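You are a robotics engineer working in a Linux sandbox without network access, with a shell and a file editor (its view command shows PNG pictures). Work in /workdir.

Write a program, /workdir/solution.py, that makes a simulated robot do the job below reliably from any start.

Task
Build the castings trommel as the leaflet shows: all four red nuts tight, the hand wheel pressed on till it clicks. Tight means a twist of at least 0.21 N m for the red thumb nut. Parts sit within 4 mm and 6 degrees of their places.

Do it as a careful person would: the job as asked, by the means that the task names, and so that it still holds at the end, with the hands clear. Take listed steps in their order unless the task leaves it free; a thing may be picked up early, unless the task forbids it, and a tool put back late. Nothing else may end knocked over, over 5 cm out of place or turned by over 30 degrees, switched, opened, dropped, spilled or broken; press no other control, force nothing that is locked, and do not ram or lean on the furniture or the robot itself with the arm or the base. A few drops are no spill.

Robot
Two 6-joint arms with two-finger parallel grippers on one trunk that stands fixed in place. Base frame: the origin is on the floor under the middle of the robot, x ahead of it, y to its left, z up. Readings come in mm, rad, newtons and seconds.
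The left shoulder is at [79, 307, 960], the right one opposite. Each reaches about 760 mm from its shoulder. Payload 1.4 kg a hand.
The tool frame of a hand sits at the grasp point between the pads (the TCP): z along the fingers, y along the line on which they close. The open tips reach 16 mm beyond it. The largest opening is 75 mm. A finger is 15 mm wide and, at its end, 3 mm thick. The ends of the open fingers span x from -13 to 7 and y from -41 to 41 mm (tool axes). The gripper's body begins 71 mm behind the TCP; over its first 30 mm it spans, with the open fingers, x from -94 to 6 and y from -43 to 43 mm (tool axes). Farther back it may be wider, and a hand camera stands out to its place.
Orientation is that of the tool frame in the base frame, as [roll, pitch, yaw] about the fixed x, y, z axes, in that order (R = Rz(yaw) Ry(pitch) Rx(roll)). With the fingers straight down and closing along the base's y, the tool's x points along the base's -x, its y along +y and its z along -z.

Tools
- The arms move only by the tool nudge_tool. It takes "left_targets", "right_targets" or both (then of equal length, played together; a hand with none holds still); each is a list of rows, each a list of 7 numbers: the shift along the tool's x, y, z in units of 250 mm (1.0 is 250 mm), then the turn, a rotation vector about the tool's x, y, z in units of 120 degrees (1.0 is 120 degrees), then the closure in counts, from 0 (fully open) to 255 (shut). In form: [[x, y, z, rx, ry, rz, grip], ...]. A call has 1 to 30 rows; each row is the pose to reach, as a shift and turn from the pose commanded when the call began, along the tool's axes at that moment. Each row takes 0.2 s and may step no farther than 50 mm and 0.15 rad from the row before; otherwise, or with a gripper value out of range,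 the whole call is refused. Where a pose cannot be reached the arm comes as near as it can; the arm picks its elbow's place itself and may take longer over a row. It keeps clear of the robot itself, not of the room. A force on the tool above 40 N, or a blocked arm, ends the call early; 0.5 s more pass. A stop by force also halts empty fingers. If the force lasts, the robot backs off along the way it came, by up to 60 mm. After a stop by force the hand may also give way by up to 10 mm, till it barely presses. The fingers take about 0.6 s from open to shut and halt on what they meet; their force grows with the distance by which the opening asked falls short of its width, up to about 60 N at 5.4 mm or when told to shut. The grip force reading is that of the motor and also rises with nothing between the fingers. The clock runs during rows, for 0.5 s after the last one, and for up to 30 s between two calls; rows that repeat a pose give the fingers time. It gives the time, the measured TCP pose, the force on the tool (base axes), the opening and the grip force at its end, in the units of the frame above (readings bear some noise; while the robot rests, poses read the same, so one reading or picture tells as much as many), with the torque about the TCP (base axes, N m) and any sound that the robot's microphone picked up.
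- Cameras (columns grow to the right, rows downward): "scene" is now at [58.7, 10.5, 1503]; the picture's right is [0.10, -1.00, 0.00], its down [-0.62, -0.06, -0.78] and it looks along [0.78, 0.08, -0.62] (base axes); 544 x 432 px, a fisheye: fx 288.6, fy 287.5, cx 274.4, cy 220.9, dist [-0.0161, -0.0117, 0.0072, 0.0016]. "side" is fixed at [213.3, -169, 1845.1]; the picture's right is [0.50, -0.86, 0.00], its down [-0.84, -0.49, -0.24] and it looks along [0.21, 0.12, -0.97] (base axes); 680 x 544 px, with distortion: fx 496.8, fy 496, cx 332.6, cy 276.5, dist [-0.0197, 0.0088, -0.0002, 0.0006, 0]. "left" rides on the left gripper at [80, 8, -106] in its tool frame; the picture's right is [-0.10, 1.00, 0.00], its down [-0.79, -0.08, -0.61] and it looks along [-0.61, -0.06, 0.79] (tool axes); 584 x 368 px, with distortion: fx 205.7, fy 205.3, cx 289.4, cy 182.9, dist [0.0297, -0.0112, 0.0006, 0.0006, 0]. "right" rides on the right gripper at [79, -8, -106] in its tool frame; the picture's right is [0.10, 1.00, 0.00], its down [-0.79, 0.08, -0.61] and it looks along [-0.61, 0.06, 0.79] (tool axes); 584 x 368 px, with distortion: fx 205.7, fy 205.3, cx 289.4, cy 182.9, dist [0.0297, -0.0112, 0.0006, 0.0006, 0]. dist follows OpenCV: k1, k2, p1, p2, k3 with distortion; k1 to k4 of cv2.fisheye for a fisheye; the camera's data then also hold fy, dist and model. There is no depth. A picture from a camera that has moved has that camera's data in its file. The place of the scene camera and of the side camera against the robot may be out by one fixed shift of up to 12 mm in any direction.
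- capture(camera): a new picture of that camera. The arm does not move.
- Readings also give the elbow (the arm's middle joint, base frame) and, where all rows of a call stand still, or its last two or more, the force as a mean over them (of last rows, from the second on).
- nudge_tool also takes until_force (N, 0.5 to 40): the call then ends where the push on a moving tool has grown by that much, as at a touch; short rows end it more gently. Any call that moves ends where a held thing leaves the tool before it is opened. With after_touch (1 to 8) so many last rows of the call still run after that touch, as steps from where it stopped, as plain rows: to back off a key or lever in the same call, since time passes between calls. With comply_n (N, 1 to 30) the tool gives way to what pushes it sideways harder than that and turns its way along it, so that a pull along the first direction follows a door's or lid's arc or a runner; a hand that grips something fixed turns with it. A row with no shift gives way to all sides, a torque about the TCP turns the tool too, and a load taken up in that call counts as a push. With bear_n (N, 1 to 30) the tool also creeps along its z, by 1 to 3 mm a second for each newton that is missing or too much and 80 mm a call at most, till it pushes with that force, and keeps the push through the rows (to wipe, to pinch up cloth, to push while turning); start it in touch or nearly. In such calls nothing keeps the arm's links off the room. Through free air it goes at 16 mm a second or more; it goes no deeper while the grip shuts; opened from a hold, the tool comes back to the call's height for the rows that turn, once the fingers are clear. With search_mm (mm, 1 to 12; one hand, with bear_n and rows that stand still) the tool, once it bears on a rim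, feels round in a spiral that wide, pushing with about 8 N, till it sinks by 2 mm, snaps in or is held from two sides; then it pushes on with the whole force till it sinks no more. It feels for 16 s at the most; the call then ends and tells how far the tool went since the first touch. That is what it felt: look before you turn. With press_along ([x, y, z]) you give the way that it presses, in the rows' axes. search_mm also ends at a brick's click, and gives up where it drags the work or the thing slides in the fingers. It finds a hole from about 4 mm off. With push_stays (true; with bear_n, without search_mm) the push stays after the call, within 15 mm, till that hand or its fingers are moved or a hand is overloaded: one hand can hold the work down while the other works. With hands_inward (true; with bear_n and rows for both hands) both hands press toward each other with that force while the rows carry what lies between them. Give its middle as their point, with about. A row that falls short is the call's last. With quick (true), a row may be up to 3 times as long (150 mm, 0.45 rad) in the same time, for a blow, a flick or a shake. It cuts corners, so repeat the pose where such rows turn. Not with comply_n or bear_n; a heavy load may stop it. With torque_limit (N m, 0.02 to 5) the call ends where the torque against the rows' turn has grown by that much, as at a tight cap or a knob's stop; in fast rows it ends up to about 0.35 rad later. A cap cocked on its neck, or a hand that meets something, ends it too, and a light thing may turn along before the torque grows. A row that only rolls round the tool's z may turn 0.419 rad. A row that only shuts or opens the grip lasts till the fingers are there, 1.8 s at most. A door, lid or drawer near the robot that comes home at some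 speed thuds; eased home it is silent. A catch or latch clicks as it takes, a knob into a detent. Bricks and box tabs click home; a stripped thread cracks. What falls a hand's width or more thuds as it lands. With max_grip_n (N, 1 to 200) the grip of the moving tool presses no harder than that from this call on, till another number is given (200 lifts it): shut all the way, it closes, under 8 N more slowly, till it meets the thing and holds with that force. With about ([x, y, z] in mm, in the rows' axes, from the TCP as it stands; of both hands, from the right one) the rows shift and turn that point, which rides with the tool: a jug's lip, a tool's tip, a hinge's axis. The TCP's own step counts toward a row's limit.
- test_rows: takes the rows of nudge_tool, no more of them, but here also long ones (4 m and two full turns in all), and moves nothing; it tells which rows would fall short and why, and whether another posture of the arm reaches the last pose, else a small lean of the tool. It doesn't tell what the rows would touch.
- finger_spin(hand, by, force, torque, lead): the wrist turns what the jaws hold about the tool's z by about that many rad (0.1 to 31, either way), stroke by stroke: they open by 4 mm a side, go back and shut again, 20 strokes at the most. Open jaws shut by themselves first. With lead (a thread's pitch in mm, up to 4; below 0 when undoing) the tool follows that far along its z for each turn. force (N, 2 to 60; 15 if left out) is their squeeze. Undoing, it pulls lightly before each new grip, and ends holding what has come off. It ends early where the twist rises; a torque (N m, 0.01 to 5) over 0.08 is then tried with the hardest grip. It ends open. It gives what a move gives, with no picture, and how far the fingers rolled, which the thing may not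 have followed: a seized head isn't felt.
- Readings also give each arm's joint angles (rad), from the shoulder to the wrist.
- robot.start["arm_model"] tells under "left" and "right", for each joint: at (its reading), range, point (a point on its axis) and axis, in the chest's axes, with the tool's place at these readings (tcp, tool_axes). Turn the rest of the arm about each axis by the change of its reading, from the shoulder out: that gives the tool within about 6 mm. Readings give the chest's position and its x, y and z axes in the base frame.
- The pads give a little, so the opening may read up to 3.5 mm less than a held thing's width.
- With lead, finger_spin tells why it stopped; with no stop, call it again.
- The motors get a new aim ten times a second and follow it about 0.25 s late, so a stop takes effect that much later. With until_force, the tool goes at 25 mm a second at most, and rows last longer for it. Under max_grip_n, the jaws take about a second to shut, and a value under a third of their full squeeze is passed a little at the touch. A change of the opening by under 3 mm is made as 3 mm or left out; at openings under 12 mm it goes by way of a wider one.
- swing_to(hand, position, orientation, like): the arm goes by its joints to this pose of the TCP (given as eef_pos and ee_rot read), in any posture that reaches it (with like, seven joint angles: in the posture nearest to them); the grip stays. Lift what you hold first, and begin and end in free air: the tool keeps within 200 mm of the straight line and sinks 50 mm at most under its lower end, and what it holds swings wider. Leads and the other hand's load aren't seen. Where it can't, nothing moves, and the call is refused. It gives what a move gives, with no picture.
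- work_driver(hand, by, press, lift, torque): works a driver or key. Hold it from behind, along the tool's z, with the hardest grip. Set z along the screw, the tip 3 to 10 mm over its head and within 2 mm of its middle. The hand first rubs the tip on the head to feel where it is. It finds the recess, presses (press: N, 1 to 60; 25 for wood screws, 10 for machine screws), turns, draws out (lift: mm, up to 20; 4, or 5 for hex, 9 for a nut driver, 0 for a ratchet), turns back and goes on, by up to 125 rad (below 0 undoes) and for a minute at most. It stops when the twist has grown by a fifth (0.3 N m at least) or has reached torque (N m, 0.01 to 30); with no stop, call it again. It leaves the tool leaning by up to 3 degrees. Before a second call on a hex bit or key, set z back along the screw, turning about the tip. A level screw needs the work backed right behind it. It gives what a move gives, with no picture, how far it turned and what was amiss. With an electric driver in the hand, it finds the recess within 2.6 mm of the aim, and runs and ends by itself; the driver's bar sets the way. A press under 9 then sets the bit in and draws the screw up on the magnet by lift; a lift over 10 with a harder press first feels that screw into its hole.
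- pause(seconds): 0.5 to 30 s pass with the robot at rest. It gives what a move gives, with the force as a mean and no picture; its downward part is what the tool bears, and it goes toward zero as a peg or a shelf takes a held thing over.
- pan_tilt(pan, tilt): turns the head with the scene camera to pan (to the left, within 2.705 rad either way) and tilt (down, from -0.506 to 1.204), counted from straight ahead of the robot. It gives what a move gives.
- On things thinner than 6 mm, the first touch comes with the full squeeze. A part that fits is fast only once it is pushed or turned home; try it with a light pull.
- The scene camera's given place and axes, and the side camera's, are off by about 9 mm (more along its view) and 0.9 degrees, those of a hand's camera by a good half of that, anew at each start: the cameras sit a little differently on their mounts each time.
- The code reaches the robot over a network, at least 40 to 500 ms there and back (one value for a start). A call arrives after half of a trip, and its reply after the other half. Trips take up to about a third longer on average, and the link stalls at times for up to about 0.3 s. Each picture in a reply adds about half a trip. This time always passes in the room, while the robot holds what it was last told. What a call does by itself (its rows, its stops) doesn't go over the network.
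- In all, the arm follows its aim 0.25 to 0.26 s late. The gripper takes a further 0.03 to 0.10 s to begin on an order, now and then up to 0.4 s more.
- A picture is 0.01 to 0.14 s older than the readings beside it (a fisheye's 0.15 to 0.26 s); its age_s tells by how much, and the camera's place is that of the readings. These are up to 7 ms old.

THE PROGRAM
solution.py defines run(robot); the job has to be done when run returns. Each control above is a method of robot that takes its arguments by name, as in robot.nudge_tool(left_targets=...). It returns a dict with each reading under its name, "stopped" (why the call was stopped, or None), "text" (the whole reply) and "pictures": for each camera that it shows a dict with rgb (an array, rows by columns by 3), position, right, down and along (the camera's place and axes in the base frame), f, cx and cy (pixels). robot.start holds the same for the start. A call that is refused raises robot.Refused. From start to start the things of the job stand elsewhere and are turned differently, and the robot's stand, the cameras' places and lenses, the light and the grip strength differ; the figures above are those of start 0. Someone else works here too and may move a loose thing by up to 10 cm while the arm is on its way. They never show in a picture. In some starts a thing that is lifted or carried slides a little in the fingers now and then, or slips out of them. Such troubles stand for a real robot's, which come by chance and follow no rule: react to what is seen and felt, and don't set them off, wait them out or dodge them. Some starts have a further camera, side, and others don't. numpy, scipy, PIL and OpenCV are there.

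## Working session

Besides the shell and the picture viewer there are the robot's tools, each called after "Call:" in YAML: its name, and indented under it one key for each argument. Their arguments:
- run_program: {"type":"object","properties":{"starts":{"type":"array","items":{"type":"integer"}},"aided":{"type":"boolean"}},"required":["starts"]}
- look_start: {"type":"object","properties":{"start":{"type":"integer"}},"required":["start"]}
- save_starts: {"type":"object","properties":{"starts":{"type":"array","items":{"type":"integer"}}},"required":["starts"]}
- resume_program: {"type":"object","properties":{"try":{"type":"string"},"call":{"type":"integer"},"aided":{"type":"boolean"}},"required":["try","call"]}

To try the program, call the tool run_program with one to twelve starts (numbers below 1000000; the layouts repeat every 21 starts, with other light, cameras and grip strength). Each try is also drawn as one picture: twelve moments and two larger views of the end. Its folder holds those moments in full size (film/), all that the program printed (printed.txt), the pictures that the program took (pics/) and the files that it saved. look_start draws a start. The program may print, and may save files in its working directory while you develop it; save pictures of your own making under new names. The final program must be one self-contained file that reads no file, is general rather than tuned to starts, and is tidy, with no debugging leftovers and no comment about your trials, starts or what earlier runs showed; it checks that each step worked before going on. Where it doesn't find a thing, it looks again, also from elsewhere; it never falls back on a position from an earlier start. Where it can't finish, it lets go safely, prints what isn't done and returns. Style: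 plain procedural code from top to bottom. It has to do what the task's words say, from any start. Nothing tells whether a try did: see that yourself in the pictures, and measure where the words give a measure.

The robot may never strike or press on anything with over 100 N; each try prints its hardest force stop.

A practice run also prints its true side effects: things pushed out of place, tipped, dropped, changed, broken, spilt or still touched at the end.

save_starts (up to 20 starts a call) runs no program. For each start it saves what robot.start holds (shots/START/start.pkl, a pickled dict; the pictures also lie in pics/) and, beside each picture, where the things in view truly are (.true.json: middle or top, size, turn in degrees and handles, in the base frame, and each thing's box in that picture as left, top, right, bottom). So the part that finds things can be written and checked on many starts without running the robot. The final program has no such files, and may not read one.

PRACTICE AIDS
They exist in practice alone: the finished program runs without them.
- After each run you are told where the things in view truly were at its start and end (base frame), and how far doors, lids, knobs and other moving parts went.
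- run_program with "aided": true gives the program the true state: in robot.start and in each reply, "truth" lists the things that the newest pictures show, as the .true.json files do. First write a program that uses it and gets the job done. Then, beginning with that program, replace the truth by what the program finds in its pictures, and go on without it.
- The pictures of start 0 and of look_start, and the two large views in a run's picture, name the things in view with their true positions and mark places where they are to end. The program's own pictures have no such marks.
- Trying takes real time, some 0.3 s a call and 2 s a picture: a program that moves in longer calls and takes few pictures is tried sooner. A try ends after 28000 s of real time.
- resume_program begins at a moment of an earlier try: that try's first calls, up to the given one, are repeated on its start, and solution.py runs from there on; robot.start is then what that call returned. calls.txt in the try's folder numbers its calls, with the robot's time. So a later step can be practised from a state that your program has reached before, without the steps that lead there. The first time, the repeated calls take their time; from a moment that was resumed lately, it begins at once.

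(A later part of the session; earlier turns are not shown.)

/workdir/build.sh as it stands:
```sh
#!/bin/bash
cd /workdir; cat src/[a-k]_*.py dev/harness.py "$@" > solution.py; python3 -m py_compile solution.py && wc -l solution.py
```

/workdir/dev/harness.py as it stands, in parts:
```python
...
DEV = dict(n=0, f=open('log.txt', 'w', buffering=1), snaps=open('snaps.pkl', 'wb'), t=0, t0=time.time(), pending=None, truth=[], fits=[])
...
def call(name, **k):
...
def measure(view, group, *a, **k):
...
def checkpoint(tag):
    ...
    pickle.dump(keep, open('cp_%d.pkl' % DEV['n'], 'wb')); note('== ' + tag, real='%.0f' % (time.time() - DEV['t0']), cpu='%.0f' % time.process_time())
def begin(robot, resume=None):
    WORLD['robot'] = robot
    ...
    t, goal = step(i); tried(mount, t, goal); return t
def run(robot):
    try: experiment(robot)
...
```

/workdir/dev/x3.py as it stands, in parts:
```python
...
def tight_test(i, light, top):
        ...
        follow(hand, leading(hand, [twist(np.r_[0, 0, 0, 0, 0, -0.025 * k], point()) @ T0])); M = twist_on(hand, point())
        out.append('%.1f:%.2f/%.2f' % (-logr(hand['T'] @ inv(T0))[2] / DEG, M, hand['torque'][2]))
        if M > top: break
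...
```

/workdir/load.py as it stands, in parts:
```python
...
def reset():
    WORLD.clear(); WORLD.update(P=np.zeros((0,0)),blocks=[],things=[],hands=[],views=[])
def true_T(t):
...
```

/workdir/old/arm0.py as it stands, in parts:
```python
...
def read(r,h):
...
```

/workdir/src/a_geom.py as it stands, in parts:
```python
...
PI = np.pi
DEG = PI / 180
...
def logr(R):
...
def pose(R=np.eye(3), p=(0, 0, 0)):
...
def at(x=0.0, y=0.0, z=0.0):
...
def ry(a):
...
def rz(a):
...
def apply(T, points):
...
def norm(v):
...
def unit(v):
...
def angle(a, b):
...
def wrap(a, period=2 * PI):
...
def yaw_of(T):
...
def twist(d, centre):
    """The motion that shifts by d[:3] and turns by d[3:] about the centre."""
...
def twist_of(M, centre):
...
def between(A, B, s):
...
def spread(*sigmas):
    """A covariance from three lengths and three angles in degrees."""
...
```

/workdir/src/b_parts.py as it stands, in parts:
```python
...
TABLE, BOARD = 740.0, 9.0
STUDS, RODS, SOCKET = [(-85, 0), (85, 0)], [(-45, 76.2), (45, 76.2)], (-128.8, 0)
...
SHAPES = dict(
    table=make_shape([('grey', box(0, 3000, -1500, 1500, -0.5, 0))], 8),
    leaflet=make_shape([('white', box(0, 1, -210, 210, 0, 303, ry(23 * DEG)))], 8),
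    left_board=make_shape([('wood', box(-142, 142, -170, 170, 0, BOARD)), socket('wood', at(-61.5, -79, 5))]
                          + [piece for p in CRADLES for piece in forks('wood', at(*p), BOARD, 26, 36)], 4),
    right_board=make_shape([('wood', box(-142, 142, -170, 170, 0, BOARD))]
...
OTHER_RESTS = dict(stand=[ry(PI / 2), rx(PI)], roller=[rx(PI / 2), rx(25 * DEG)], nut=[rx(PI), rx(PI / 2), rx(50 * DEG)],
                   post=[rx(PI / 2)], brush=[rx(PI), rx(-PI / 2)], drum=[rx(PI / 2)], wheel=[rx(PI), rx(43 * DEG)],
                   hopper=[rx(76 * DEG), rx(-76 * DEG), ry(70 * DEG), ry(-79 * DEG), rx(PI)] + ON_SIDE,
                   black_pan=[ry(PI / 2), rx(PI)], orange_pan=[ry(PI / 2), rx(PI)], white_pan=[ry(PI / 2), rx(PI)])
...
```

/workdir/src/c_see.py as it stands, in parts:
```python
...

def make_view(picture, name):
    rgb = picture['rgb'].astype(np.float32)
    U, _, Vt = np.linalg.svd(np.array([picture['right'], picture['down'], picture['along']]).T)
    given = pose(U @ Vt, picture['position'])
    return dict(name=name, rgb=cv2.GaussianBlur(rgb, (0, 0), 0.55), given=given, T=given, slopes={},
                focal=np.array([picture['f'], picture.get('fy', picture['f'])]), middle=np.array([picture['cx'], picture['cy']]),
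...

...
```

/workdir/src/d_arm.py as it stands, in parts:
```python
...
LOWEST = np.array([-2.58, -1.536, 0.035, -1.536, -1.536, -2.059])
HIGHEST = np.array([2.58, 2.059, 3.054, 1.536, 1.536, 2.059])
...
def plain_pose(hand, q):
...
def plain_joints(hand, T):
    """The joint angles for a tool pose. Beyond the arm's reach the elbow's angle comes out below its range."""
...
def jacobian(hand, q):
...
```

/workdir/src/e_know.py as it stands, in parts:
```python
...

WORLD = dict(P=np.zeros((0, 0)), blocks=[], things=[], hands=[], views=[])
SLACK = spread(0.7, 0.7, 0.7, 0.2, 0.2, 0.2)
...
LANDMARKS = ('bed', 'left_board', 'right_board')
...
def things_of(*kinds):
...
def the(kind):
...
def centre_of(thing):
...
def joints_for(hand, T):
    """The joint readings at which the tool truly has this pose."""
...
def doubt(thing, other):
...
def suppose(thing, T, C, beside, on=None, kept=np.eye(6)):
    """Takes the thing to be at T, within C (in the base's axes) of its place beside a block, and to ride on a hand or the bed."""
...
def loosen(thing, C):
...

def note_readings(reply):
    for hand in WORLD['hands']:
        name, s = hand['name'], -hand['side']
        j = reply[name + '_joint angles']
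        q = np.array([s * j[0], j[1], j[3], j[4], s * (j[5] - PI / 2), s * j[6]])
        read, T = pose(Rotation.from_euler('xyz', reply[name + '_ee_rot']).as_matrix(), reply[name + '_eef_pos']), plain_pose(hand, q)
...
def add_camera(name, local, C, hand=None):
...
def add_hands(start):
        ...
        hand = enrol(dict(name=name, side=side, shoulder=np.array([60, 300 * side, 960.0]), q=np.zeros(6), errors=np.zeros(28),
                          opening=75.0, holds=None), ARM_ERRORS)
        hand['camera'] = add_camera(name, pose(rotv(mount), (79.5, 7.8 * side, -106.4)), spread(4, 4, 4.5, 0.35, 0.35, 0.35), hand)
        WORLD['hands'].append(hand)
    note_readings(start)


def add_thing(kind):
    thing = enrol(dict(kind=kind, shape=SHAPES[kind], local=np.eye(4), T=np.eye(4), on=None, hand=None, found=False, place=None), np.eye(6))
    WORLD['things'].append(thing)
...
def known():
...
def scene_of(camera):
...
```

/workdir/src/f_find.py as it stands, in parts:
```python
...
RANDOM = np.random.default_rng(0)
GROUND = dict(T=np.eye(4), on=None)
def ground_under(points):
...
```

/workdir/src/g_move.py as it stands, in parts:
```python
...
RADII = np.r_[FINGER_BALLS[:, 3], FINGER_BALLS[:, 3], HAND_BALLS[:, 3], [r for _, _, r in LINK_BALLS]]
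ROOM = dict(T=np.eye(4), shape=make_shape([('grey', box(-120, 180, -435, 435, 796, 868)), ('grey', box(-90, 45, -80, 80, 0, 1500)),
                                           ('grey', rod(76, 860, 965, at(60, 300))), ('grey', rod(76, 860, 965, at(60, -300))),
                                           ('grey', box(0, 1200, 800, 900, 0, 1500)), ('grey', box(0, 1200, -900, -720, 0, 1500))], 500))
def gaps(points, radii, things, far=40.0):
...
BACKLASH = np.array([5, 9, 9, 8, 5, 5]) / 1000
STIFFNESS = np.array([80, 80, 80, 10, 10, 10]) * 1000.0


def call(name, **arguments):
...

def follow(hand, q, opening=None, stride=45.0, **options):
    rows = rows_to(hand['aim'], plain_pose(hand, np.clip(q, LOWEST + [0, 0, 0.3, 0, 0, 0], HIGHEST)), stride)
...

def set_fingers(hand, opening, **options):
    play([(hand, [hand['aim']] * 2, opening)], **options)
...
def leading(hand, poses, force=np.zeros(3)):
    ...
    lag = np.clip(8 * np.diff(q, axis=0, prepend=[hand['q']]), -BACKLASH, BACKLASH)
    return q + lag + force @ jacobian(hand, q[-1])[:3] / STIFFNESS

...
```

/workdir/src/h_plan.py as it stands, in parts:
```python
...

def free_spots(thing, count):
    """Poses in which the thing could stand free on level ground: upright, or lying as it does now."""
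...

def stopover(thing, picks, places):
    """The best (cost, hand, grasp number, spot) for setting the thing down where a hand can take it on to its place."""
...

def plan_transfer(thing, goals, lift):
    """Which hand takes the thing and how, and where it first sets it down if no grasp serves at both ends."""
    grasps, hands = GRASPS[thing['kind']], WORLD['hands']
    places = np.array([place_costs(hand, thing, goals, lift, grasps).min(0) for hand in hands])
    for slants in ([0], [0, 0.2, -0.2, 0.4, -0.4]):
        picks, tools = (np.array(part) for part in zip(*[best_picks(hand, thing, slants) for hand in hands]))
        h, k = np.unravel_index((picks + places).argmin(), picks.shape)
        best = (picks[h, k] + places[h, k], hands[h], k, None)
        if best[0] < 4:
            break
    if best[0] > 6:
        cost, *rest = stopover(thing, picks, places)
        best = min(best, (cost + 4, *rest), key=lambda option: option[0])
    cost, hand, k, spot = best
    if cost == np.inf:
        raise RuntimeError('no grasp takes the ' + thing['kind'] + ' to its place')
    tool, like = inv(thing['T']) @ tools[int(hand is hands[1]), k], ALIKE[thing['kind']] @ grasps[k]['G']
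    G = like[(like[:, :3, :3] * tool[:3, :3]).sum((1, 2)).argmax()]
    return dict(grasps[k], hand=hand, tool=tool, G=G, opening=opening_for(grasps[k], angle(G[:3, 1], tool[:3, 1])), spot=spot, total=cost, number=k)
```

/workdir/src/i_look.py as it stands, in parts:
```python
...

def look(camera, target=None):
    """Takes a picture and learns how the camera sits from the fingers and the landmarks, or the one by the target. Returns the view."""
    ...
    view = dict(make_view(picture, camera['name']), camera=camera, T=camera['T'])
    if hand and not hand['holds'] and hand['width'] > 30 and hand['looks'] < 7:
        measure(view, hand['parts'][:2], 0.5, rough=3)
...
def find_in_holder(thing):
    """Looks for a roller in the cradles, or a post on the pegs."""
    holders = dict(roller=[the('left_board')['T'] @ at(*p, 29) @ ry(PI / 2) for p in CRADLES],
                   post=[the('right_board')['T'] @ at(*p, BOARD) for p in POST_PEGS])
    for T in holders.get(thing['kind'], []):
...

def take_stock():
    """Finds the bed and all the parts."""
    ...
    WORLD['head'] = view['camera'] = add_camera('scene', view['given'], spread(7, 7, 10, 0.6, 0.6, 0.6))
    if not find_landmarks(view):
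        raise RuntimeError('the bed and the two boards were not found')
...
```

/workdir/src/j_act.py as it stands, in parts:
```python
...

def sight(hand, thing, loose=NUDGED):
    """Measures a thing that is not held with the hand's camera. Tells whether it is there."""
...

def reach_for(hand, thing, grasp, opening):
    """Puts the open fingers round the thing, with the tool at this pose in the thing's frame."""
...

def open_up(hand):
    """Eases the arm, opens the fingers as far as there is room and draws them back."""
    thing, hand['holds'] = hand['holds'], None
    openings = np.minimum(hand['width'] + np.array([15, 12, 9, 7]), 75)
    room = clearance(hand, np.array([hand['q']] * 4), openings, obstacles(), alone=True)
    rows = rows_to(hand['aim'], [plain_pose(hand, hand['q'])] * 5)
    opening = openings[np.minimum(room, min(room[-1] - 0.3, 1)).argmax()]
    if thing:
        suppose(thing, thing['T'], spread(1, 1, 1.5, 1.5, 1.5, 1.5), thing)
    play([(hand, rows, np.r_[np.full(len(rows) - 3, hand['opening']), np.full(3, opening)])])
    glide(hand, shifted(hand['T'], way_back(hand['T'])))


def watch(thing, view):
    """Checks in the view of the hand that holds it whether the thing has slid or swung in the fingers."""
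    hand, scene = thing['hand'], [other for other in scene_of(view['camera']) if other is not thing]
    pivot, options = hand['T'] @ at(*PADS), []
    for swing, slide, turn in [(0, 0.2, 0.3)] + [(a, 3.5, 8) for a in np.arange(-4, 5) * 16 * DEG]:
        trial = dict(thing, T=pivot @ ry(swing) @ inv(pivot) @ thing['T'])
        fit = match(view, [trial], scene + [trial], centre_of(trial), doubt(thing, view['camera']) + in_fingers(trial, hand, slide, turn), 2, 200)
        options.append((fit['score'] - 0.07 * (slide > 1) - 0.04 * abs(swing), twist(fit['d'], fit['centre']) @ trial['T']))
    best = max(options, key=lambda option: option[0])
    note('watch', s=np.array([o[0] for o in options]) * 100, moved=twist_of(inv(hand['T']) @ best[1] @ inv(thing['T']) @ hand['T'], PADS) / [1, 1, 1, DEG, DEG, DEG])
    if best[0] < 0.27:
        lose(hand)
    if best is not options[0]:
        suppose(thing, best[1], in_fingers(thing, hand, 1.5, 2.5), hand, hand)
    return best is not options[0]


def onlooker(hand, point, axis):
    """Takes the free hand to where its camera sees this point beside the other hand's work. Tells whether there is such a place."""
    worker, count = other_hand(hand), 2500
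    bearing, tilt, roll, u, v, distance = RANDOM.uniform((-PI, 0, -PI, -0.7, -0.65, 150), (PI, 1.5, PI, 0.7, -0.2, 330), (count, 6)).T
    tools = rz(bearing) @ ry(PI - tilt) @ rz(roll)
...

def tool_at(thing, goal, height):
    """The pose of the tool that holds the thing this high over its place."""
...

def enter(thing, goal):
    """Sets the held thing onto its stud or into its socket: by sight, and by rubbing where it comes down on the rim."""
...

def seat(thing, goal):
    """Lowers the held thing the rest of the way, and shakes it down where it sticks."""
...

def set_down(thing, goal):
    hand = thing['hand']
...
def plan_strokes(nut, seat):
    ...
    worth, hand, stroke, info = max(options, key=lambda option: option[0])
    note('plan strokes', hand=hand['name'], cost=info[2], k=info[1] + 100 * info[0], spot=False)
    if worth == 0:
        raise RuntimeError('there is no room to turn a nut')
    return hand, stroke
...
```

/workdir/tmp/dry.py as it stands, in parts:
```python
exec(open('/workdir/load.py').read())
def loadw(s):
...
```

```bash
cd /workdir && mkdir -p old/c6 && cp src/*.py old/c6/ && python3 - <<'E'
import re
def sub(f,a,b,n=1):
    s=open(f).read(); assert a in s,(f,a); open(f,'w').write(s.replace(a,b) if n==0 else s.replace(a,b,n))
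def cut(f,a,b,new):
    s=open(f).read(); i=s.index(a); j=s.index(b,i) if b else len(s); open(f,'w').write(s[:i]+new+s[j:])
open('tmp/ed.py','w').write('''
def sub(f,a,b,n=1):
    f=__import__('glob').glob('/workdir/src/%s_*.py'%f)[0] if len(f)==1 else f
    s=open(f).read(); assert a in s,(f,a); open(f,'w').write(s.replace(a,b) if n==0 else s.replace(a,b,n))
def cut(f,a,b,new):
    f=__import__('glob').glob('/workdir/src/%s_*.py'%f)[0] if len(f)==1 else f
    s=open(f).read(); i=s.index(a); j=s.index(b,i+1) if b else len(s); open(f,'w').write(s[:i]+new+s[j:])
''')
exec(open('tmp/ed.py').read())
# ---- g_move
sub('g',"""        note_readings(reply)
    return reply
""","""        note_readings(reply)
    WORLD['clicks'] += any(line.startswith('heard') and 'click' in line for line in reply['text'].split('\\n'))
    return reply
""")
sub('g',"STIFFNESS = np.array([80, 80, 80, 10, 10, 10]) * 1000.0\n","STIFFNESS = np.array([80, 80, 80, 10, 10, 10]) * 1000.0\nLEAST = LOWEST + [0, 0, 0.3, 0, 0, 0]\n")
cut('g',"def follow(","def set_fingers",'''def follow(hand, q, opening=None, stride=45.0):
    rows = rows_to(hand['aim'], plain_pose(hand, np.clip(q, LEAST, HIGHEST)), stride)
    done, thing = play([(hand, rows, hand['opening'] if opening is None else opening)]), hand['holds']
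    if thing and not done:
        set_fingers(hand, SHUT)
    if thing and hand['width'] < min(0.5 * hand['grip'], 4):
        suppose(thing, thing['T'], spread(20, 20, 20, 20, 20, 20), GROUND)
        thing['found'], hand['holds'] = False, None
        raise RuntimeError('the ' + thing['kind'] + ' slipped out of the fingers')
    return done


def together(hands, goals, stride=0.03):
    """Takes the aims of the arms evenly to these joint angles."""
    ends = np.array([(plain_joints(hand, hand['aim']), np.clip(q, LEAST, HIGHEST)) for hand, q in zip(hands, goals)])
    count = int(np.abs(np.diff(ends, axis=1)).max() / stride) + 2
    return play([(hand, rows_to(hand['aim'], plain_pose(hand, np.linspace(*pair, count + 1)[1:])), hand['opening'])
                 for hand, pair in zip(hands, ends)])


def ease(hands):
    """Lets the arms stop pressing."""
    for _ in range(3):
        if max(np.abs((plain_joints(hand, hand['aim']) - hand['q']) / BACKLASH).max() for hand in hands) > 3:
            together(hands, [hand['q'] for hand in hands], 0.05)


''')
sub('g',"return q + lag + force @ jacobian(hand, q[-1])[:3] / STIFFNESS","return q + lag + np.array([force @ jacobian(hand, row)[:3] for row in q]) / STIFFNESS")
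# ---- h_plan
cut('h',"def free_spots(","def stopover(",'''def under_bed(points, margin):
    """Which points lie where the bed is or is going to pass."""
    beds = np.array([the('bed')['T'], *WORLD['sweep']])
    return np.any([(np.abs(apply(T, points)[..., :2]) < np.add((152, 92), margin)).all(-1) for T in inv(beds)], 0)


def free_spots(thing, count):
    """Poses in which the thing could stand free on level ground, upright or lying as it does now. The roomiest come first."""
    skin, front = skin_of(thing), the('table')['T'][0, 3]
    rests = [np.eye(4)] if thing['T'][2, 2] > 0.9 else [np.eye(4), nearest_rest(thing)]
    rests = np.array([at(*-apply(R, thing['shape']['centre'])[:2], -apply(R, thing['shape']['points'])[:, 2].min()) @ R for R in rests])
    x, y, yaw = RANDOM.uniform((front + 20, -500, -PI), (600, 600, PI), (count, 3)).T
    spots = at(x, y, ground_under(np.c_[x, y, 0 * x + TABLE])) @ rz(yaw) @ rests[np.arange(count) % len(rests)]
    points = apply(spots, skin[::3])
    level = np.ptp(ground_under(points + 5 * unit(points - points.mean(1, keepdims=True))), axis=1) == 0
    level &= (points[..., 0].min(1) > front + 10) & ~under_bed(points, 15).any(1)
    spots, points = spots[level], points[level]
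    points[..., 2] = np.maximum(points[..., 2], ground_under(points) + 9)
    parts = [other for other in obstacles(thing)[:-1] if other['kind'] not in LANDMARKS + ('table',)]
    order = np.argsort(-gaps(points, 0.0, parts, 25.0).min(1), kind='stable')
    return spots[order][gaps(points[order], 0.0, obstacles(thing)).min(1) > 8]


def nearest_rest(thing):
    """The way of lying that is nearest to how the thing lies or is held now."""
    if not thing['hand']:
        return pose(thing['T'])
    rests = (np.array(OTHER_RESTS[thing['kind']])[:, None] @ ALIKE[thing['kind']]).reshape(-1, 4, 4)
    return rests[(rests[:, 2, :3] @ thing['T'][2, :3]).argmax()]


''')
cut('h',"def plan_transfer(",None,'''def plan_transfer(thing, goals, lift):
    """Which hand takes the thing and how, and where it first sets it down if no grasp serves at both ends."""
    grasps, hands = GRASPS[thing['kind']], WORLD['hands']
    places = np.array([place_costs(hand, thing, goals, lift, grasps).min(0) for hand in hands])
    for slants in ([0], [0, 0.2, -0.2, 0.4, -0.4]):
        picks, tools = (np.array(part) for part in zip(*[best_picks(hand, thing, slants) for hand in hands]))
        h, k = np.unravel_index((picks + places).argmin(), picks.shape)
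        best = (picks[h, k] + places[h, k], hands[h], k, None)
        if best[0] < 4:
            break
    if best[0] > 6:
        cost, *rest = stopover(thing, picks, places)
        best = min(best, (cost + 4, *rest), key=lambda option: option[0])
    cost, hand, k, spot = best
    note('plan ' + thing['kind'], hand=hand['name'], cost=cost, k=k, spot=spot is not None)
    if cost == np.inf:
        raise RuntimeError('no grasp takes the ' + thing['kind'] + ' to its place')
    tool, like = inv(thing['T']) @ tools[int(hand is hands[1]), k], ALIKE[thing['kind']] @ grasps[k]['G']
    G = like[(like[:, :3, :3] * tool[:3, :3]).sum((1, 2)).argmax()]
    return dict(grasps[k], hand=hand, tool=tool, G=G, opening=opening_for(grasps[k], angle(G[:3, 1], tool[:3, 1])), spot=spot)
''')
# ---- e_know
sub('e',"WORLD = dict(P=np.zeros((0, 0)), blocks=[], things=[], hands=[], views=[])","WORLD = {}")
sub('e',"opening=75.0, holds=None)","opening=75.0, holds=None, looks=0)")
sub('e',"""    note_readings(start)
""","""    note_readings(start)
    for hand in WORLD['hands']:
        hand['aim'] = plain_pose(hand, hand['q'])
""")
sub('e',"found=False, place=None)","found=False)")
# ---- i_look
cut('i',"def look(camera","    if hand and not",'''def snapshot(camera):
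    return dict(make_view(call('capture', camera=camera['name'])['pictures'][camera['name']]), camera=camera, T=camera['T'])


def look(camera, target=None):
    """Takes a picture and learns how the camera sits from the fingers and the landmarks, or the one by the target. Returns the view."""
    view, hand = snapshot(camera), camera['hand']
''')
sub('c',"def make_view(picture, name):","def make_view(picture):")
sub('c',"""    given = pose(U @ Vt, picture['position'])
    return dict(name=name, rgb=cv2.GaussianBlur(rgb, (0, 0), 0.55), given=given, T=given, slopes={},""","""    return dict(rgb=cv2.GaussianBlur(rgb, (0, 0), 0.55), T=pose(U @ Vt, picture['position']), slopes={},""")
cut('i',"def take_stock(","    if not find_landmarks",'''def wake_up(robot):
    """Starts with nothing known, lifts the arms out of the way and turns the head to the table."""
    WORLD.update(robot=robot, P=np.zeros((0, 0)), blocks=[], things=[], hands=[], views=[], sweep=[], clicks=0)
    add_hands(robot.start)
    for kind in ['table', 'leaflet', *LANDMARKS] + KIT:
        add_thing(kind)
    for hand in WORLD['hands']:
        follow(hand, spaced(hand, [hand['q'], np.r_[hand['q'][0], PARKED[1:]], PARKED * [hand['side'], 1, 1, 1, 1, 1]], 40))
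    call('pan_tilt', pan=0.1, tilt=1.05)
    call('pause', seconds=0.5)
    WORLD['head'] = add_camera('scene', make_view(call('capture', camera='scene')['pictures']['scene'])['T'], spread(7, 7, 10, 0.6, 0.6, 0.6))


def take_stock():
    """Finds the bed and all the parts."""
    for hand in WORLD['hands']:
        park(hand)
    for thing in WORLD['things']:
        thing['found'] = False
    view, WORLD['views'] = snapshot(WORLD['head']), []
''')
s=open('src/i_look.py').read()
s+='''

def onlooker(hand, point, axis, unlike):
    """Takes a free hand to where its camera sees this point, from another side of the axis than unlike. Tells whether there is such a place."""
    other, count = other_hand(hand), 2500
    bearing, tilt, roll, u, v, distance = RANDOM.uniform((-PI, 0, -PI, -0.7, -0.65, 150), (PI, 1.5, PI, 0.7, -0.2, 330), (count, 6)).T
    tools = rz(bearing) @ ry(PI - tilt) @ rz(roll)
    sights = ((tools @ hand['camera']['local'])[:, :3, :3] @ unit(np.c_[u, v, np.ones(count)])[..., None])[..., 0]
    eyes = point - distance[:, None] * sights
    q = joints_for(hand, shifted(tools, eyes - (tools @ hand['camera']['local'])[:, :3, 3]))
    alike = unit(np.cross(sights, axis)) @ unit(np.cross(point - unlike['T'][:3, 3], axis))
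    costs = distance / 100 + 1.5 * alike ** 2 + 3 * (sights @ axis + 0.45 * axis[2]) ** 2 + np.where(joint_room(q) > 0.1, 0, np.inf)
    balls, things = balls_of(other, other['q'][None], other['width'])[0], known() + [ROOM]
    screens = [thing for thing in obstacles() if norm(centre_of(thing) - point) > 10]
    for k in np.argsort(costs)[:min(150, np.isfinite(costs).sum())]:
        line = eyes[k] + np.arange(0, distance[k] - 25, 5)[:, None] * sights[k]
        if (gaps(line, 0.0, screens).min() > 6 and (norm(line[:, None] - balls) - RADII).min() > 6
                and clearance(hand, q[k][None], 50.0, things)[0] > 28):
            travel(hand, q[k], 50.0)
            return True
    return False


def sight(hand, thing, loose=NUDGED):
    """Measures a thing that is not held with the hand's camera. Tells whether it is there."""
    thing['found'] = True
    thing['found'] = measure(look(hand['camera'], thing), [thing], 0.33, loose)['good']
    return thing['found']


def inspect(thing):
    """Takes a close look at a thing from a new side. Tells whether it is there."""
    thing['found'] = True
    for hand in sorted(WORLD['hands'], key=lambda hand: norm(hand['T'][:3, 3] - centre_of(thing))):
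        park(other_hand(hand))
        if onlooker(hand, centre_of(thing), Z, hand['camera']) and sight(hand, thing, 2 * NUDGED):
            return True
        thing['found'] = True
    thing['found'] = False
    return False


def mind_tall_things():
    """Checks from the head that the tall loose things, which an arm could knock over, still stand where they did."""
    tall = [thing for thing in things_of('drum', 'hopper') if thing['found'] and not thing['on']]
    view = tall and snapshot(WORLD['head'])
    balls = np.concatenate([balls_of(hand, hand['q'][None], hand['width']) for hand in WORLD['hands']])
    for thing in tall:
        centre = centre_of(thing)
        hidden = (norm(np.cross(balls - centre, unit(view['T'][:3, 3] - centre))) - RADII).min() < 25
        score = match(view, [thing], known(), centre, doubt(thing, WORLD['head']) + NUDGED, 1, 200)['score']
        note('tall', kind=thing['kind'], hidden=hidden, score=score)
        if not hidden and score < 0.3:
            find_again(thing)
'''
open('src/i_look.py','w').write(s)
# ---- j_act
cut('j',"def sight(","def reach_for(","")
cut('j',"def open_up(","def tool_at(",'''def open_up(hand):
    """Eases the arm, opens the fingers as far as there is room and draws them back."""
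    thing, hand['holds'] = hand['holds'], None
    openings = np.minimum(hand['width'] + np.array([15, 12, 9, 7]), 75)
    room = clearance(hand, np.array([hand['q']] * 4), openings, obstacles(), alone=True)
    rows = rows_to(hand['aim'], [plain_pose(hand, hand['q'])] * 5)
    opening = openings[np.minimum(room, min(room.max() - 0.3, 3)).argmax()]
    if thing:
        suppose(thing, thing['T'], spread(1, 1, 1.5, 1.5, 1.5, 1.5), thing)
    play([(hand, rows, np.r_[np.full(len(rows) - 3, hand['opening']), np.full(3, opening)])])
    clear = shifted(hand['T'], way_back(hand['T']))
    if not glide(hand, clear):
        glide(hand, clear)


def watch(thing, view):
    """Tells from the view of the hand that holds it whether the thing has slid in the fingers, or swung down."""
    hand, scene = thing['hand'], [other for other in scene_of(view['camera']) if other is not thing]
    pivot, options = hand['T'] @ at(*PADS), []
    for swing, slide, turn in [(0, 0.2, 0.3)] + [(a, 3.5, 8) for a in np.arange(-4, 5) * 16 * DEG]:
        trial = dict(thing, T=pivot @ ry(swing) @ inv(pivot) @ thing['T'])
        if abs(swing) < 20 * DEG or centre_of(trial)[2] < centre_of(thing)[2] - 4:
            fit = match(view, [trial], scene + [trial], centre_of(trial), doubt(thing, view['camera']) + in_fingers(trial, hand, slide, turn), 2, 200)
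            T = twist(fit['d'], fit['centre']) @ trial['T']
            options.append((fit['score'] - 0.07 * (slide > 1) - 0.15 * min(norm(logr(T @ inv(thing['T']))), 0.5), T))
    best = max(options, key=lambda option: option[0])
    note('watch', s=np.array([o[0] for o in options]) * 100, moved=twist_of(inv(hand['T']) @ best[1] @ inv(thing['T']) @ hand['T'], PADS) / [1, 1, 1, DEG, DEG, DEG], slid=best is not options[0])
    slid = best is not options[0] and best[0] > 0.24
    if slid:
        suppose(thing, best[1], in_fingers(thing, hand, 1.5, 2.5), hand, hand)
    return slid


''')
cut('j',"def enter(","def seat(",'''def look_on(thing, goal, unlike):
    """Measures the held thing against its place with the camera of the other hand."""
    hand, base = thing['hand'], goal['base']
    helper = other_hand(hand)
    if helper['opening'] != SHUT and onlooker(helper, apply(base['T'], goal['place'][:3, 3] + (goal['entry'] + 3) * Z), axis_of(goal), unlike):
        view = look(helper['camera'], base)
        if base['on']:
            measure(view, [base], 0.3, NUDGED / 4)
        measure(view, [thing], 0.3, in_fingers(thing, hand, 1.0, 1.5))


def enter(thing, goal):
    """Sets the held thing onto its stud or into its socket: by sight, then by trying round about and rubbing on the rim."""
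    hand, axis, entry = thing['hand'], axis_of(goal), goal['entry']
    hidden, inside = thing['kind'] in ('post', 'hopper'), max(entry - 4, 2.5)
    for attempt in range(11):
        approach(hand, tool_at(thing, goal, entry + 6), 12 * axis)
        view = look(hand['camera'], goal['base'])
        if watch(thing, view):
            measure(view, [thing], 0.3)
        if attempt + hidden in (1, 2, 7):
            look_on(thing, goal, (hand if attempt + hidden == 1 else other_hand(hand))['camera'])
        note('hover', off=offset_of(thing, goal) - entry * Z, attempt=attempt)
        aside = (attempt > 1) * (1 + 0.2 * attempt) * (goal['base']['T'] @ rz(2.4 * attempt))[:3, 0]
        approach(hand, shifted(tool_at(thing, goal, entry - 1.5), aside), 11 * axis, 5, force=-2.5 * axis)
        note('peck', off=offset_of(thing, goal) - entry * Z)
        height = offset_of(thing, goal)[2]
        if height > inside:
            size = 1.5 if attempt or hidden else 1.0
            rub(hand, tool_at(thing, goal, height), axis, 4.5 * size, 2 * size, 2.5)
            note('rub', off=offset_of(thing, goal) - entry * Z)
        offset = offset_of(thing, goal)
        if offset[2] < inside and norm(offset[:2]) < 8:
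            return
    raise RuntimeError('the ' + thing['kind'] + ' does not go in')


''')
cut('j',"def set_down(",None,'''def set_down(thing, spot):
    """Sets the held thing down on a free spot."""
    hand, table = thing['hand'], the('table')
    goal = bring_over(thing, dict(base=table, place=inv(table['T']) @ spot, entry=9))
    approach(hand, tool_at(thing, goal, -1), 25 * Z, 6, force=-2 * Z)
    open_up(hand)
    sight(hand, thing)


def put_away(thing):
    """Sets the held thing down on the handiest free spot."""
    hand, spots = thing['hand'], free_spots(thing, 6000)
    costs = place_costs(hand, thing, at(z=1) @ spots, 31 * Z, [dict(G=inv(thing['local']), width=hand['width'] + 8)])[:, 0]
    costs += norm(spots[:, :3, 3] - thing['T'][:3, 3]) / 250 + np.linspace(0, 1, len(spots)) ** 2 + 2 * (spots[:, 2, 2] < 0.9)
    if costs.min(initial=np.inf) == np.inf:
        raise RuntimeError('there is no free spot for the ' + thing['kind'])
    set_down(thing, spots[costs.argmin()])


def fetch(thing, goal):
    """Takes the thing in a grasp with which it can go to its place, by way of a free spot if need be."""
    for _ in range(4):
        if not thing['found']:
            find_again(thing)
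        plan = plan_transfer(thing, goal['base']['T'] @ at(z=1) @ like_places(thing, goal), axis_of(goal) * (goal['entry'] + 22))
        pick_up(thing, plan)
        if plan['spot'] is None:
            return
        set_down(thing, plan['spot'])
    raise RuntimeError('the ' + thing['kind'] + ' could not be brought within reach')


def in_place(thing, goal):
    shift, turn = misfit(thing, goal)
    note('misfit ' + thing['kind'], found=thing['found'], shift=shift @ the('bed')['T'][:3, :3], turn=turn / DEG)
    return thing['found'] and norm(shift) < 4.2 and shift[2] < 2.4 and turn < 3 * DEG + 1.2 / thing['shape']['radius']


def mount(thing, goal):
    """Takes the thing to its place and checks that it sits there."""
    fetch(thing, goal)
    hand, goal = thing['hand'], bring_over(thing, goal)
    enter(thing, goal)
    park(other_hand(hand))
    seat(thing, goal)
    open_up(hand)
    sight(hand, thing)
    if not (in_place(thing, goal) or any(inspect(thing) and in_place(thing, goal) for _ in range(2))):
        raise RuntimeError('the ' + thing['kind'] + ' does not sit in its place')
    suppose(thing, thing['T'], np.zeros((6, 6)), thing, goal['base'])
''')
E
rm src/k_job.py
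cat > src/k_work.py <<'E'


# ---------------------------------------------------------------- the bed

FEET = np.array([(x, y, 0) for x in (-140, 140) for y in (-80, 80)])
HANDLES = np.array([(x, y, 34) for x, y in STUDS])
STUD_GRASPS = (spins(24)[:, None] @ [grasp['G'] for grasp in pinches([DOWN], 7, 12, flips=[0], most=10)]).reshape(-1, 4, 4)


def plan_drag(beds):
    """The best grasps for the two hands on the two studs while the bed goes through these poses, and their cost."""
    bed, choices, big = the('bed'), [], RADII > 9
    for hand, handle in zip(WORLD['hands'], HANDLES):
        tools = at(*apply(beds, handle).T)[:, None] @ STUD_GRASPS
        costs = np.max([tool_costs(hand, row, 22.0, 5 * Z, obstacles(bed) + [dict(bed, T=T), ROOM]) for row, T in zip(tools, beds)], 0)
        costs += 4 * np.maximum(0.45 - joint_room(joints_for(hand, tools)), 0).max(0)
        best = np.argsort(costs)[:40]
        ends = tools[[0, -1]][:, best]
        balls = [balls_of(hand, joints_for(hand, row), 22.0)[:, big] for row in np.r_[tools[:, best], shifted(ends, way_back(ends))]]
        choices.append((costs[best], tools[0, best], np.float32(balls)))
    (left_costs, left_tools, left_balls), (right_costs, right_tools, right_balls) = choices
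    gap = np.min([(norm(a[:, None, :, None] - b[None, :, None]) - RADII[big] - RADII[big, None]).min((2, 3))
                  for a, b in zip(left_balls, right_balls)], 0)
    costs = left_costs[:, None] + right_costs + np.where(gap > 12, 0.003 * np.maximum(55 - gap, 0) ** 2, np.inf)
    i, k = np.unravel_index(costs.argmin(), costs.shape)
    note('drag option', cost=costs[i, k], gap=gap[i, k], tilts=np.array([angle(T[:3, 2], -Z) for T in (left_tools[i], right_tools[k])]) / DEG)
    return costs[i, k], [inv(bed['T']) @ left_tools[i], inv(bed['T']) @ right_tools[k]]


def drag_bed(goal):
    """Slides the bed by its two studs as far toward the goal as one hold allows."""
    bed, hands = the('bed'), WORLD['hands']
    for share in (1, 0.55, 0.3):
        end = between(bed['T'], goal, share)
        cost, grasps = plan_drag(np.array([between(bed['T'], end, s) for s in np.linspace(0, 1, 6)]))
        if cost < 4:
            break
    if cost == np.inf:
        raise RuntimeError('the hands cannot both reach the bed')
    for hand, grasp in sorted(zip(hands, grasps), key=lambda pair: -(bed['T'] @ pair[1])[0, 3]):
        reach_for(hand, bed, grasp, 22.0)
        set_fingers(hand, SHUT, max_grip_n=200)
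    start, tools, pull = bed['T'], [hand['T'] for hand in hands], 9.0
    first = apply(start, HANDLES)
    now = start
    for _ in range(40):
        way = norm(apply(end, HANDLES) - apply(now, HANDLES)).max()
        if way < 6 or min(hand['width'] for hand in hands) < 2:
            break
        ahead = between(now, end, min(15 / way, 1))
        slide, step = unit(apply(ahead, FEET) - apply(now, FEET)), apply(ahead, HANDLES) - apply(now, HANDLES)
        moment, arms = np.cross(FEET @ now[:3, :3].T, slide).mean(0), HANDLES * X @ ahead[:3, :3].T
        forces = pull / 2 * (slide.mean(0) + np.cross(moment, arms) / norm(arms[0]) ** 2) * [1, 1, 0]
        forces *= min(25 / norm(forces).max(), 1)
        together(hands, [leading(hand, [shifted(tool, by)], force)[0]
                         for hand, tool, by, force in zip(hands, tools, apply(ahead, HANDLES) - first, forces)])
        studs = np.array([apply(hand['T'] @ inv(tool), point) for hand, tool, point in zip(hands, tools, first)])
        missing = ((apply(ahead, HANDLES) - studs) * step).sum() / np.sqrt(2 * (step ** 2).sum())
        pull = np.clip(pull + 0.15 * missing, 4, 40)
        now = at(*studs.mean(0)[:2], start[2, 3]) @ rz(np.arctan2(*(studs[1] - studs[0])[1::-1]))
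        note('drag', now=np.r_[now[:2, 3], yaw_of(now) / DEG], pull=pull, F=norm(forces), z=studs[:, 2] - first[:, 2], w=np.array([h['width'] for h in hands]))
    ease(hands)
    suppose(bed, now, spread(6, 6, 0.3, 0.1, 0.1, 4), bed)
    for board in things_of('left_board', 'right_board'):
        board['found'] = False
    for hand in hands:
        measure(snapshot(hand['camera']), [bed], 0.3, rough=2)
    for board in things_of('left_board', 'right_board'):
        loosen(board, spread(10, 10, 0.1, 0.05, 0.05, 3))
    for hand in hands:
        open_up(hand)
    note('dragged', bed=np.r_[bed['T'][:2, 3], yaw_of(bed['T']) / DEG], end=np.r_[end[:2, 3], yaw_of(end) / DEG])


def place_bed():
    """Turns the bed to face the robot and draws it within easy reach, once the parts in its way are set aside."""
    bed, front = the('bed'), the('table')['T'][0, 3]
    y, near = (the('left_board')['T'][1, 3] + the('right_board')['T'][1, 3]) / 2, np.clip(front + 110, 410, 430)
    if abs(wrap(yaw_of(bed['T']) + PI / 2)) < 12 * DEG and bed['T'][0, 3] < near + 48:
        return
    stages = [at(near, y, bed['T'][2, 3]) @ rz(-PI / 2)]
    if abs(wrap(yaw_of(bed['T']) + PI / 2)) > 25 * DEG:
        stages.insert(0, at(max(min(bed['T'][0, 3], front + 175) - near, 0)) @ stages[0])
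    WORLD['sweep'] = [between(A, B, s) for A, B in zip([bed['T']] + stages, stages) for s in np.linspace(0, 1, 15)]
    for thing in sorted(things_of(*dict.fromkeys(KIT)), key=lambda thing: -centre_of(thing)[2]):
        if thing['found'] and under_bed(apply(thing['T'], skin_of(thing)), 10).any() and ground_under(apply(thing['T'], skin_of(thing))).min() == TABLE:
            pick_up(thing, plan_transfer(thing, at(z=1) @ free_spots(thing, 1000)[:40], 31 * Z))
            put_away(thing)
    for hand in WORLD['hands']:
        park(hand)
    for stage, most in zip(stages, (40, 25)[-len(stages):]):
        for _ in range(4):
            if norm(apply(stage, HANDLES) - apply(bed['T'], HANDLES)).max() > most:
                drag_bed(stage)
    WORLD['sweep'] = []
    take_stock()


# ---------------------------------------------------------------- the nuts

THREAD = 7.5
TIGHT = 0.5
RUNNING_GRIP = 10.0
STRIDE = 0.24


def plan_strokes(nut, seat):
    """The hand, its first pose in the frame of the nut's seat, and the angle of the longest clear clockwise stroke."""
    grasps, options = np.array([grasp['G'] for grasp in GRASPS['nut']]), []
    poses = at(z=1) @ spins(48)[::-1, None] @ grasps
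    for hand in WORLD['hands']:
        costs = tool_costs(hand, seat @ poses, 39.0, 8 * Z, obstacles(nut) + [ROOM], poses.size)
        for count in range(5, 26):
            rows = (np.arange(48)[:, None] + np.arange(count)) % 48
            worth = count * (1 - 0.3 * (grasps[:, 0, 2] ** 2 + grasps[:, 1, 2] ** 2)) / (1 + 0.6 * costs[rows].max(1))
            first, k = np.unravel_index(worth.argmax(), worth.shape)
            options.append((worth.max(), hand, poses[first, k], (count - 1) * PI / 24))
    worth, hand, grasp, sweep = max(options, key=lambda option: option[0])
    note('plan strokes', hand=hand['name'], cost=sweep / DEG, k=int(round(angle(grasp[:3, 2], -Z) / DEG)), spot=False, closing=np.arctan2(grasp[1, 1], grasp[0, 1]) / DEG)
    if worth == 0:
        raise RuntimeError('there is no room to turn a nut')
    return hand, grasp, sweep


def stroke(hand, seat, grasp, begin, end, grip):
    """Opens the fingers, turns them about the nut to the first angle, shuts them and turns the nut on to the second."""
    now = end / 2 + wrap(-yaw_of(inv(seat) @ hand['T'] @ inv(grasp)) - end / 2)
    back, forth = (np.linspace(a, b, int(abs(b - a) / STRIDE) + 2)[1:] for a, b in ((now, begin), (begin, end)))
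    rows = list(plain_pose(hand, leading(hand, seat @ rz(-np.r_[back, forth]) @ grasp, -Z)))
    rows = [hand['aim']] + rows[:len(back)] + [rows[len(back) - 1]] * 2 + rows[len(back):]
    return play([(hand, rows, [38.0] * (len(back) + 2) + [SHUT] * (len(forth) + 1))], quick=True, max_grip_n=grip, torque_limit=1.0)


def snug(hand, seat, grasp, sweep):
    """Turns the nut on in small steps with the hardest grip. Tells whether it is tight."""
    stroke(hand, seat, grasp, sweep / 2 - 0.3, sweep / 2 - 0.3, 200)
    tool, turn, out = inv(seat) @ hand['T'], 0.0, []
    while turn < 0.6 and hand['torque'][2] < TIGHT:
        turn += np.clip((TIGHT + 0.1 - hand['torque'][2]) / 10, 0.015, 0.05)
        follow(hand, leading(hand, [seat @ rz(-turn) @ tool]))
        out.append('%.1f:%.2f' % (-yaw_of(inv(seat) @ hand['T'] @ inv(tool)) / DEG, hand['torque'][2]))
    note('snug', w=hand['width'], r=' '.join(out))
    tight = hand['torque'][2] >= TIGHT
    ease([hand])
    return tight


def nut_height(hand, nut, goal):
    """Measures how high the nut is over its seat."""
    bed, height = goal['base'], offset_of(nut, goal)[2]
    suppose(nut, bed['T'] @ goal['place'] @ at(z=height) @ rz(yaw_of(inv(bed['T']) @ hand['T'] @ ACROSS)), spread(0.4, 0.4, 2, 0.7, 0.7, 15), bed, bed)
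    if not measure(look(hand['camera'], bed), [nut], 0.3)['good'] and not inspect(nut):
        suppose(nut, nut['T'], NUDGED, GROUND)
        nut['found'] = False
        raise RuntimeError('a nut has come off')
    note('nut height', h=offset_of(nut, goal)[2])
    return offset_of(nut, goal)[2]


def screw_on(nut, goal):
    """Sets the nut on its thread, runs it down with a grip so light that it slips at the seat, and tightens it."""
    bed = goal['base']
    if not nut['on']:
        mount(nut, dict(goal, place=goal['place'] @ at(z=THREAD)))
    hand, grasp, sweep = plan_strokes(nut, bed['T'] @ goal['place'])
    park(other_hand(hand))
    reach_for(hand, bed, goal['place'] @ grasp, 38.0)
    seat, turned_by, tight = bed['T'] @ goal['place'], 0.0, False
    while not tight:
        if turned_by > 11 * 2 * PI:
            raise RuntimeError('a nut does not get tight')
        free = stroke(hand, seat, grasp, 0.0, sweep, RUNNING_GRIP)
        turned_by += sweep
        note('stroke', by=turned_by / 2 / PI, M=hand['torque'][2], w=hand['width'], miss=twist_of(hand['T'] @ inv(seat @ rz(-sweep) @ grasp), apply(seat, 11 * Z)) / [1, 1, 1, DEG, DEG, DEG])
        if not free or hand['torque'][2] > 0.28 or turned_by > 9 * 2 * PI:
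            tight = snug(hand, seat, grasp, sweep)
    open_up(hand)
    suppose(nut, seat, NUDGED, bed, bed)
    if nut_height(hand, nut, goal) > 3:
        raise RuntimeError('a nut has stuck above its seat')


# ---------------------------------------------------------------- the hand wheel

def hold_drum(hand, drum):
    """Takes the drum by the top of its ring at the feed end and holds it down on the rollers."""
    costs, tools = pick_costs(hand, drum, drum['T'], [dict(grasp, G=at(z=-85) @ grasp['G']) for grasp in GRASPS['drum']])
    if costs.min() == np.inf:
        raise RuntimeError('the drum cannot be held')
    reach_for(hand, drum, inv(drum['T']) @ tools.reshape(-1, 4, 4)[(costs - 0.5 * tools[..., 2, 3]).argmin()], 28.0)
    set_fingers(hand, SHUT, max_grip_n=200)
    if not 5 < hand['width'] < 13:
        raise RuntimeError('the fingers missed the drum')
    tool = hand['T']
    together([hand], leading(hand, [shifted(tool, -Z)], -6 * Z), 0.02)
    return tool


def centre_drum(hand, tool):
    """Slides the drum, which the hand holds by its ring, to the middle of its play between the flanges."""
    bed, push = the('bed'), 0.0
    for _ in range(8):
        look(hand['camera'], bed)
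        miss = STUDS[0][0] - apply(inv(bed['T']) @ hand['T'], PADS)[0]
        note('centre', miss=miss)
        if abs(miss) < 1.0:
            break
        push = np.clip(push + 0.3 * miss, -4, 4) * (push * miss >= 0)
        along = bed['T'][:3, 0]
        glide(hand, shifted(tool, (miss + (hand['T'] - tool)[:3, 3] @ along) * along), 2, push * along)


def press_on(wheel, goal):
    """Presses the wheel onto the shaft till it clicks, while the other hand holds the drum against it."""
    drum = goal['base']
    fetch(wheel, goal)
    hand, goal = wheel['hand'], bring_over(wheel, goal)
    helper, axis, clicks = other_hand(hand), axis_of(goal), WORLD['clicks']
    approach(hand, tool_at(wheel, goal, goal['entry'] + 8), 12 * axis)
    look_on(wheel, goal, hand['camera'])
    ring = hold_drum(helper, drum)
    enter(wheel, goal)
    seat(wheel, goal)
    for force in range(4, 32, 3):
        height = offset_of(wheel, goal)[2]
        if WORLD['clicks'] > clicks or height > 13 - force > 0:
            break
        together([hand, helper], [leading(hand, [tool_at(wheel, goal, max(height, 0) - 1)], -force * axis)[0],
                                  leading(helper, [shifted(ring, -Z)], (force - 2) * axis - (5 + 0.35 * force) * Z)[0]], 0.02)
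        note('press', F=force, off=offset_of(wheel, goal), tilt=misfit(wheel, goal)[1] / DEG, helper=(helper['T'] - ring)[:3, 3], w=helper['width'])
    ease([hand, helper])
    note('eased', off=offset_of(wheel, goal), helper=(helper['T'] - ring)[:3, 3])
    if WORLD['clicks'] == clicks:
        glide(hand, tool_at(wheel, goal, goal['entry'] + 10), 4)
        if offset_of(wheel, goal)[2] > goal['entry']:
            raise RuntimeError('the wheel did not click')
    open_up(hand)
    suppose(wheel, drum['T'] @ goal['place'], NUDGED / 4, drum, drum)
    centre_drum(helper, ring)
    open_up(helper)
E
cat > src/l_job.py <<'E'


# ---------------------------------------------------------------- the job

# The leaflet's steps: what is done, to which part, its place on the bed (the wheel's on the drum), and from what height it goes on.
STEPS = ([(mount, 'stand', at(*p, 14), 28.5) for p in STUDS] + [(screw_on, 'nut', at(*p, 26), 9) for p in STUDS]
         + [(mount, 'roller', at(x, y, 58.7) @ ry(PI / 2), 26) for x in (85, -85) for y in (42, -42)]
         + [(mount, kind, at(x, 0, 14), 5) for kind, x in (('black_pan', -33.9), ('orange_pan', 33.9), ('white_pan', 126.2))]
         + [(mount, 'post', at(*p, 14), 126) for p in RODS] + [(mount, 'brush', at(0, 67.2, 108), 32)]
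         + [(screw_on, 'nut', at(*p, 124), 9) for p in RODS]
         + [(mount, 'drum', at(-90, 0, 115.8) @ ry(PI / 2), 5), (mount, 'hopper', at(-124.8, 0, 14), 24), (press_on, 'wheel', at(z=192), 12)])


def clear_hands():
    """Lets go of whatever the hands hold, a loose thing on a free spot, and takes them out of the way."""
    hands = WORLD['hands']
    ease([hand for hand in hands if hand['opening'] == SHUT] or hands)
    for hand in hands:
        if not hand['holds'] and clearance(hand, hand['q'][None], hand['width'], obstacles(), alone=True)[0] < 8:
            open_up(hand)
    for hand in sorted(hands, key=lambda hand: bool(hand['holds'])):
        if hand['holds']:
            put_away(hand['holds'])
        park(hand)


def persist(action, *arguments, tries=5):
    """Does a step, and begins it anew with clear hands if it goes wrong. Tells whether it worked."""
    for attempt in range(tries):
        try:
            if attempt:
                clear_hands()
            action(*arguments)
            return True
        except (RuntimeError, WORLD['robot'].Refused) as trouble:
            print('Trouble:', trouble)
    return False


def do_step(action, thing, goal):
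    loosen(the('bed'), spread(0.7, 0.7, 0.05, 0.02, 0.02, 0.25))
    mind_tall_things()
    action(thing, goal)


def build():
    """Goes through the leaflet. Returns the kinds of the parts that are not in place."""
    if not (persist(take_stock) and persist(place_bed)):
        return [kind for _, kind, _, _ in STEPS]
    for number, (action, kind, place, entry) in enumerate(STEPS):
        goal = dict(base=the('drum' if kind == 'wheel' else 'bed'), place=place, entry=entry)
        thing = min((thing for thing in things_of(kind) if not thing['on']),
                    key=lambda thing: (not thing['found'], norm(offset_of(thing, goal))))
        if not persist(do_step, action, thing, goal):
            return [kind for _, kind, _, _ in STEPS[number:]]
    return []


def run(robot):
    wake_up(robot)
    undone = build()
    persist(clear_hands)
    print('Not done: ' + ', '.join(undone) if undone else 'The trommel is built.')
E
sed -i 's/\[a-k\]_/[a-z]_/' build.sh
python3 - <<'E'
exec(open('/workdir/tmp/ed.py').read())
f='/workdir/dev/harness.py'
cut(f,"def begin(","def run(",'''def print(*a): note('ERROR' if a[0] == 'Trouble:' else 'SAID', e=' '.join(map(str, a[a[0] == 'Trouble:':])))
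_persist = persist
def persist(action, *a, **k):
    r = _persist(action, *a, **k); checkpoint('%s %s' % (a[1]['kind'] if a else action.__name__, r)); return r
_take_stock = take_stock
def take_stock():
    _take_stock()
    note('found', r=' '.join('%s%s' % (t['kind'][:3], '%.0f' % (100 * max(r[0] for r in t['results'])) if t.get('results') else '') + '?' * (not t['found']) for t in WORLD['things']), marks=np.array([np.r_[t['T'][:2, 3], yaw_of(t['T']) / DEG] for t in things_of('table', *LANDMARKS)]).ravel())
def begin(robot, resume=None):
    WORLD['robot'] = robot
    if robot.start.get('t', 1) > 0:
        WORLD.update(pickle.load(open(resume, 'rb')), views=[]); DEV['n'] = int(resume.split('cp_')[-1][:-4])
        for t in WORLD['things']: t['shape'] = SHAPES[t['kind']]
        return True
    wake_up(robot); persist(take_stock)
def step(i):
    action, kind, place, entry = STEPS[i]
    goal = dict(base=the('drum' if kind == 'wheel' else 'bed'), place=place, entry=entry)
    return action, min((t for t in things_of(kind) if not t['on']), key=lambda t: (not t['found'], norm(offset_of(t, goal)))), goal
def do(*ii, tries=3):
    for i in ii:
        s = step(i)
        if not persist(do_step, *s, tries=tries): raise RuntimeError('gave up')
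    return s
full_run = run
''')
sub('/workdir/load.py',"hands=[],views=[])","hands=[],views=[],sweep=[],clicks=0)")
open('/workdir/load.py','a').write('''_mv=make_view
def make_view(p,name=None):
    v=_mv(p); v['given']=v['T']; v['name']=name; return v
def note(*a,**k): pass
''')
E
cat dev.py | head -30
```

```text
# offline helpers that need the solution's vision code; exec after the sources
import time
def overlay(view,group,scene,s=3,crop=None,pad=12,gamma=0.7,size=None):
    E=[outline(view,t,scene,3000) for t in group]; uv=np.concatenate([e['uv'] for e in E])
    H,W=view['rgb'].shape[:2]
    if crop is None: crop=(0,0,W,H) if not len(uv) else (max(0,int(uv[:,0].min())-pad),max(0,int(uv[:,1].min())-pad),min(W,int(uv[:,0].max())+pad),min(H,int(uv[:,1].max())+pad))
    x0,y0,x1,y1=crop
    if size: s=min(size[0]/(x1-x0),size[1]/(y1-y0))
    im=cv2.resize(view['rgb'][y0:y1,x0:x1],None,fx=s,fy=s,interpolation=cv2.INTER_CUBIC).clip(0,255); im=(255*(im/255)**gamma).astype(np.uint8)
    for e in E:
        for p,st in zip(e['uv'],e['step']):
            c=((p-[x0,y0]+0.5)*s-0.5)*16; cv2.circle(im,(int(c[0]),int(c[1])),12 if s>1.6 else 4,(0,255,255) if st.any() else (255,0,255),-1,cv2.LINE_AA,4)
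    return np.ascontiguousarray(im[::-1,::-1] if view['name'] in('left','right') else im)
```

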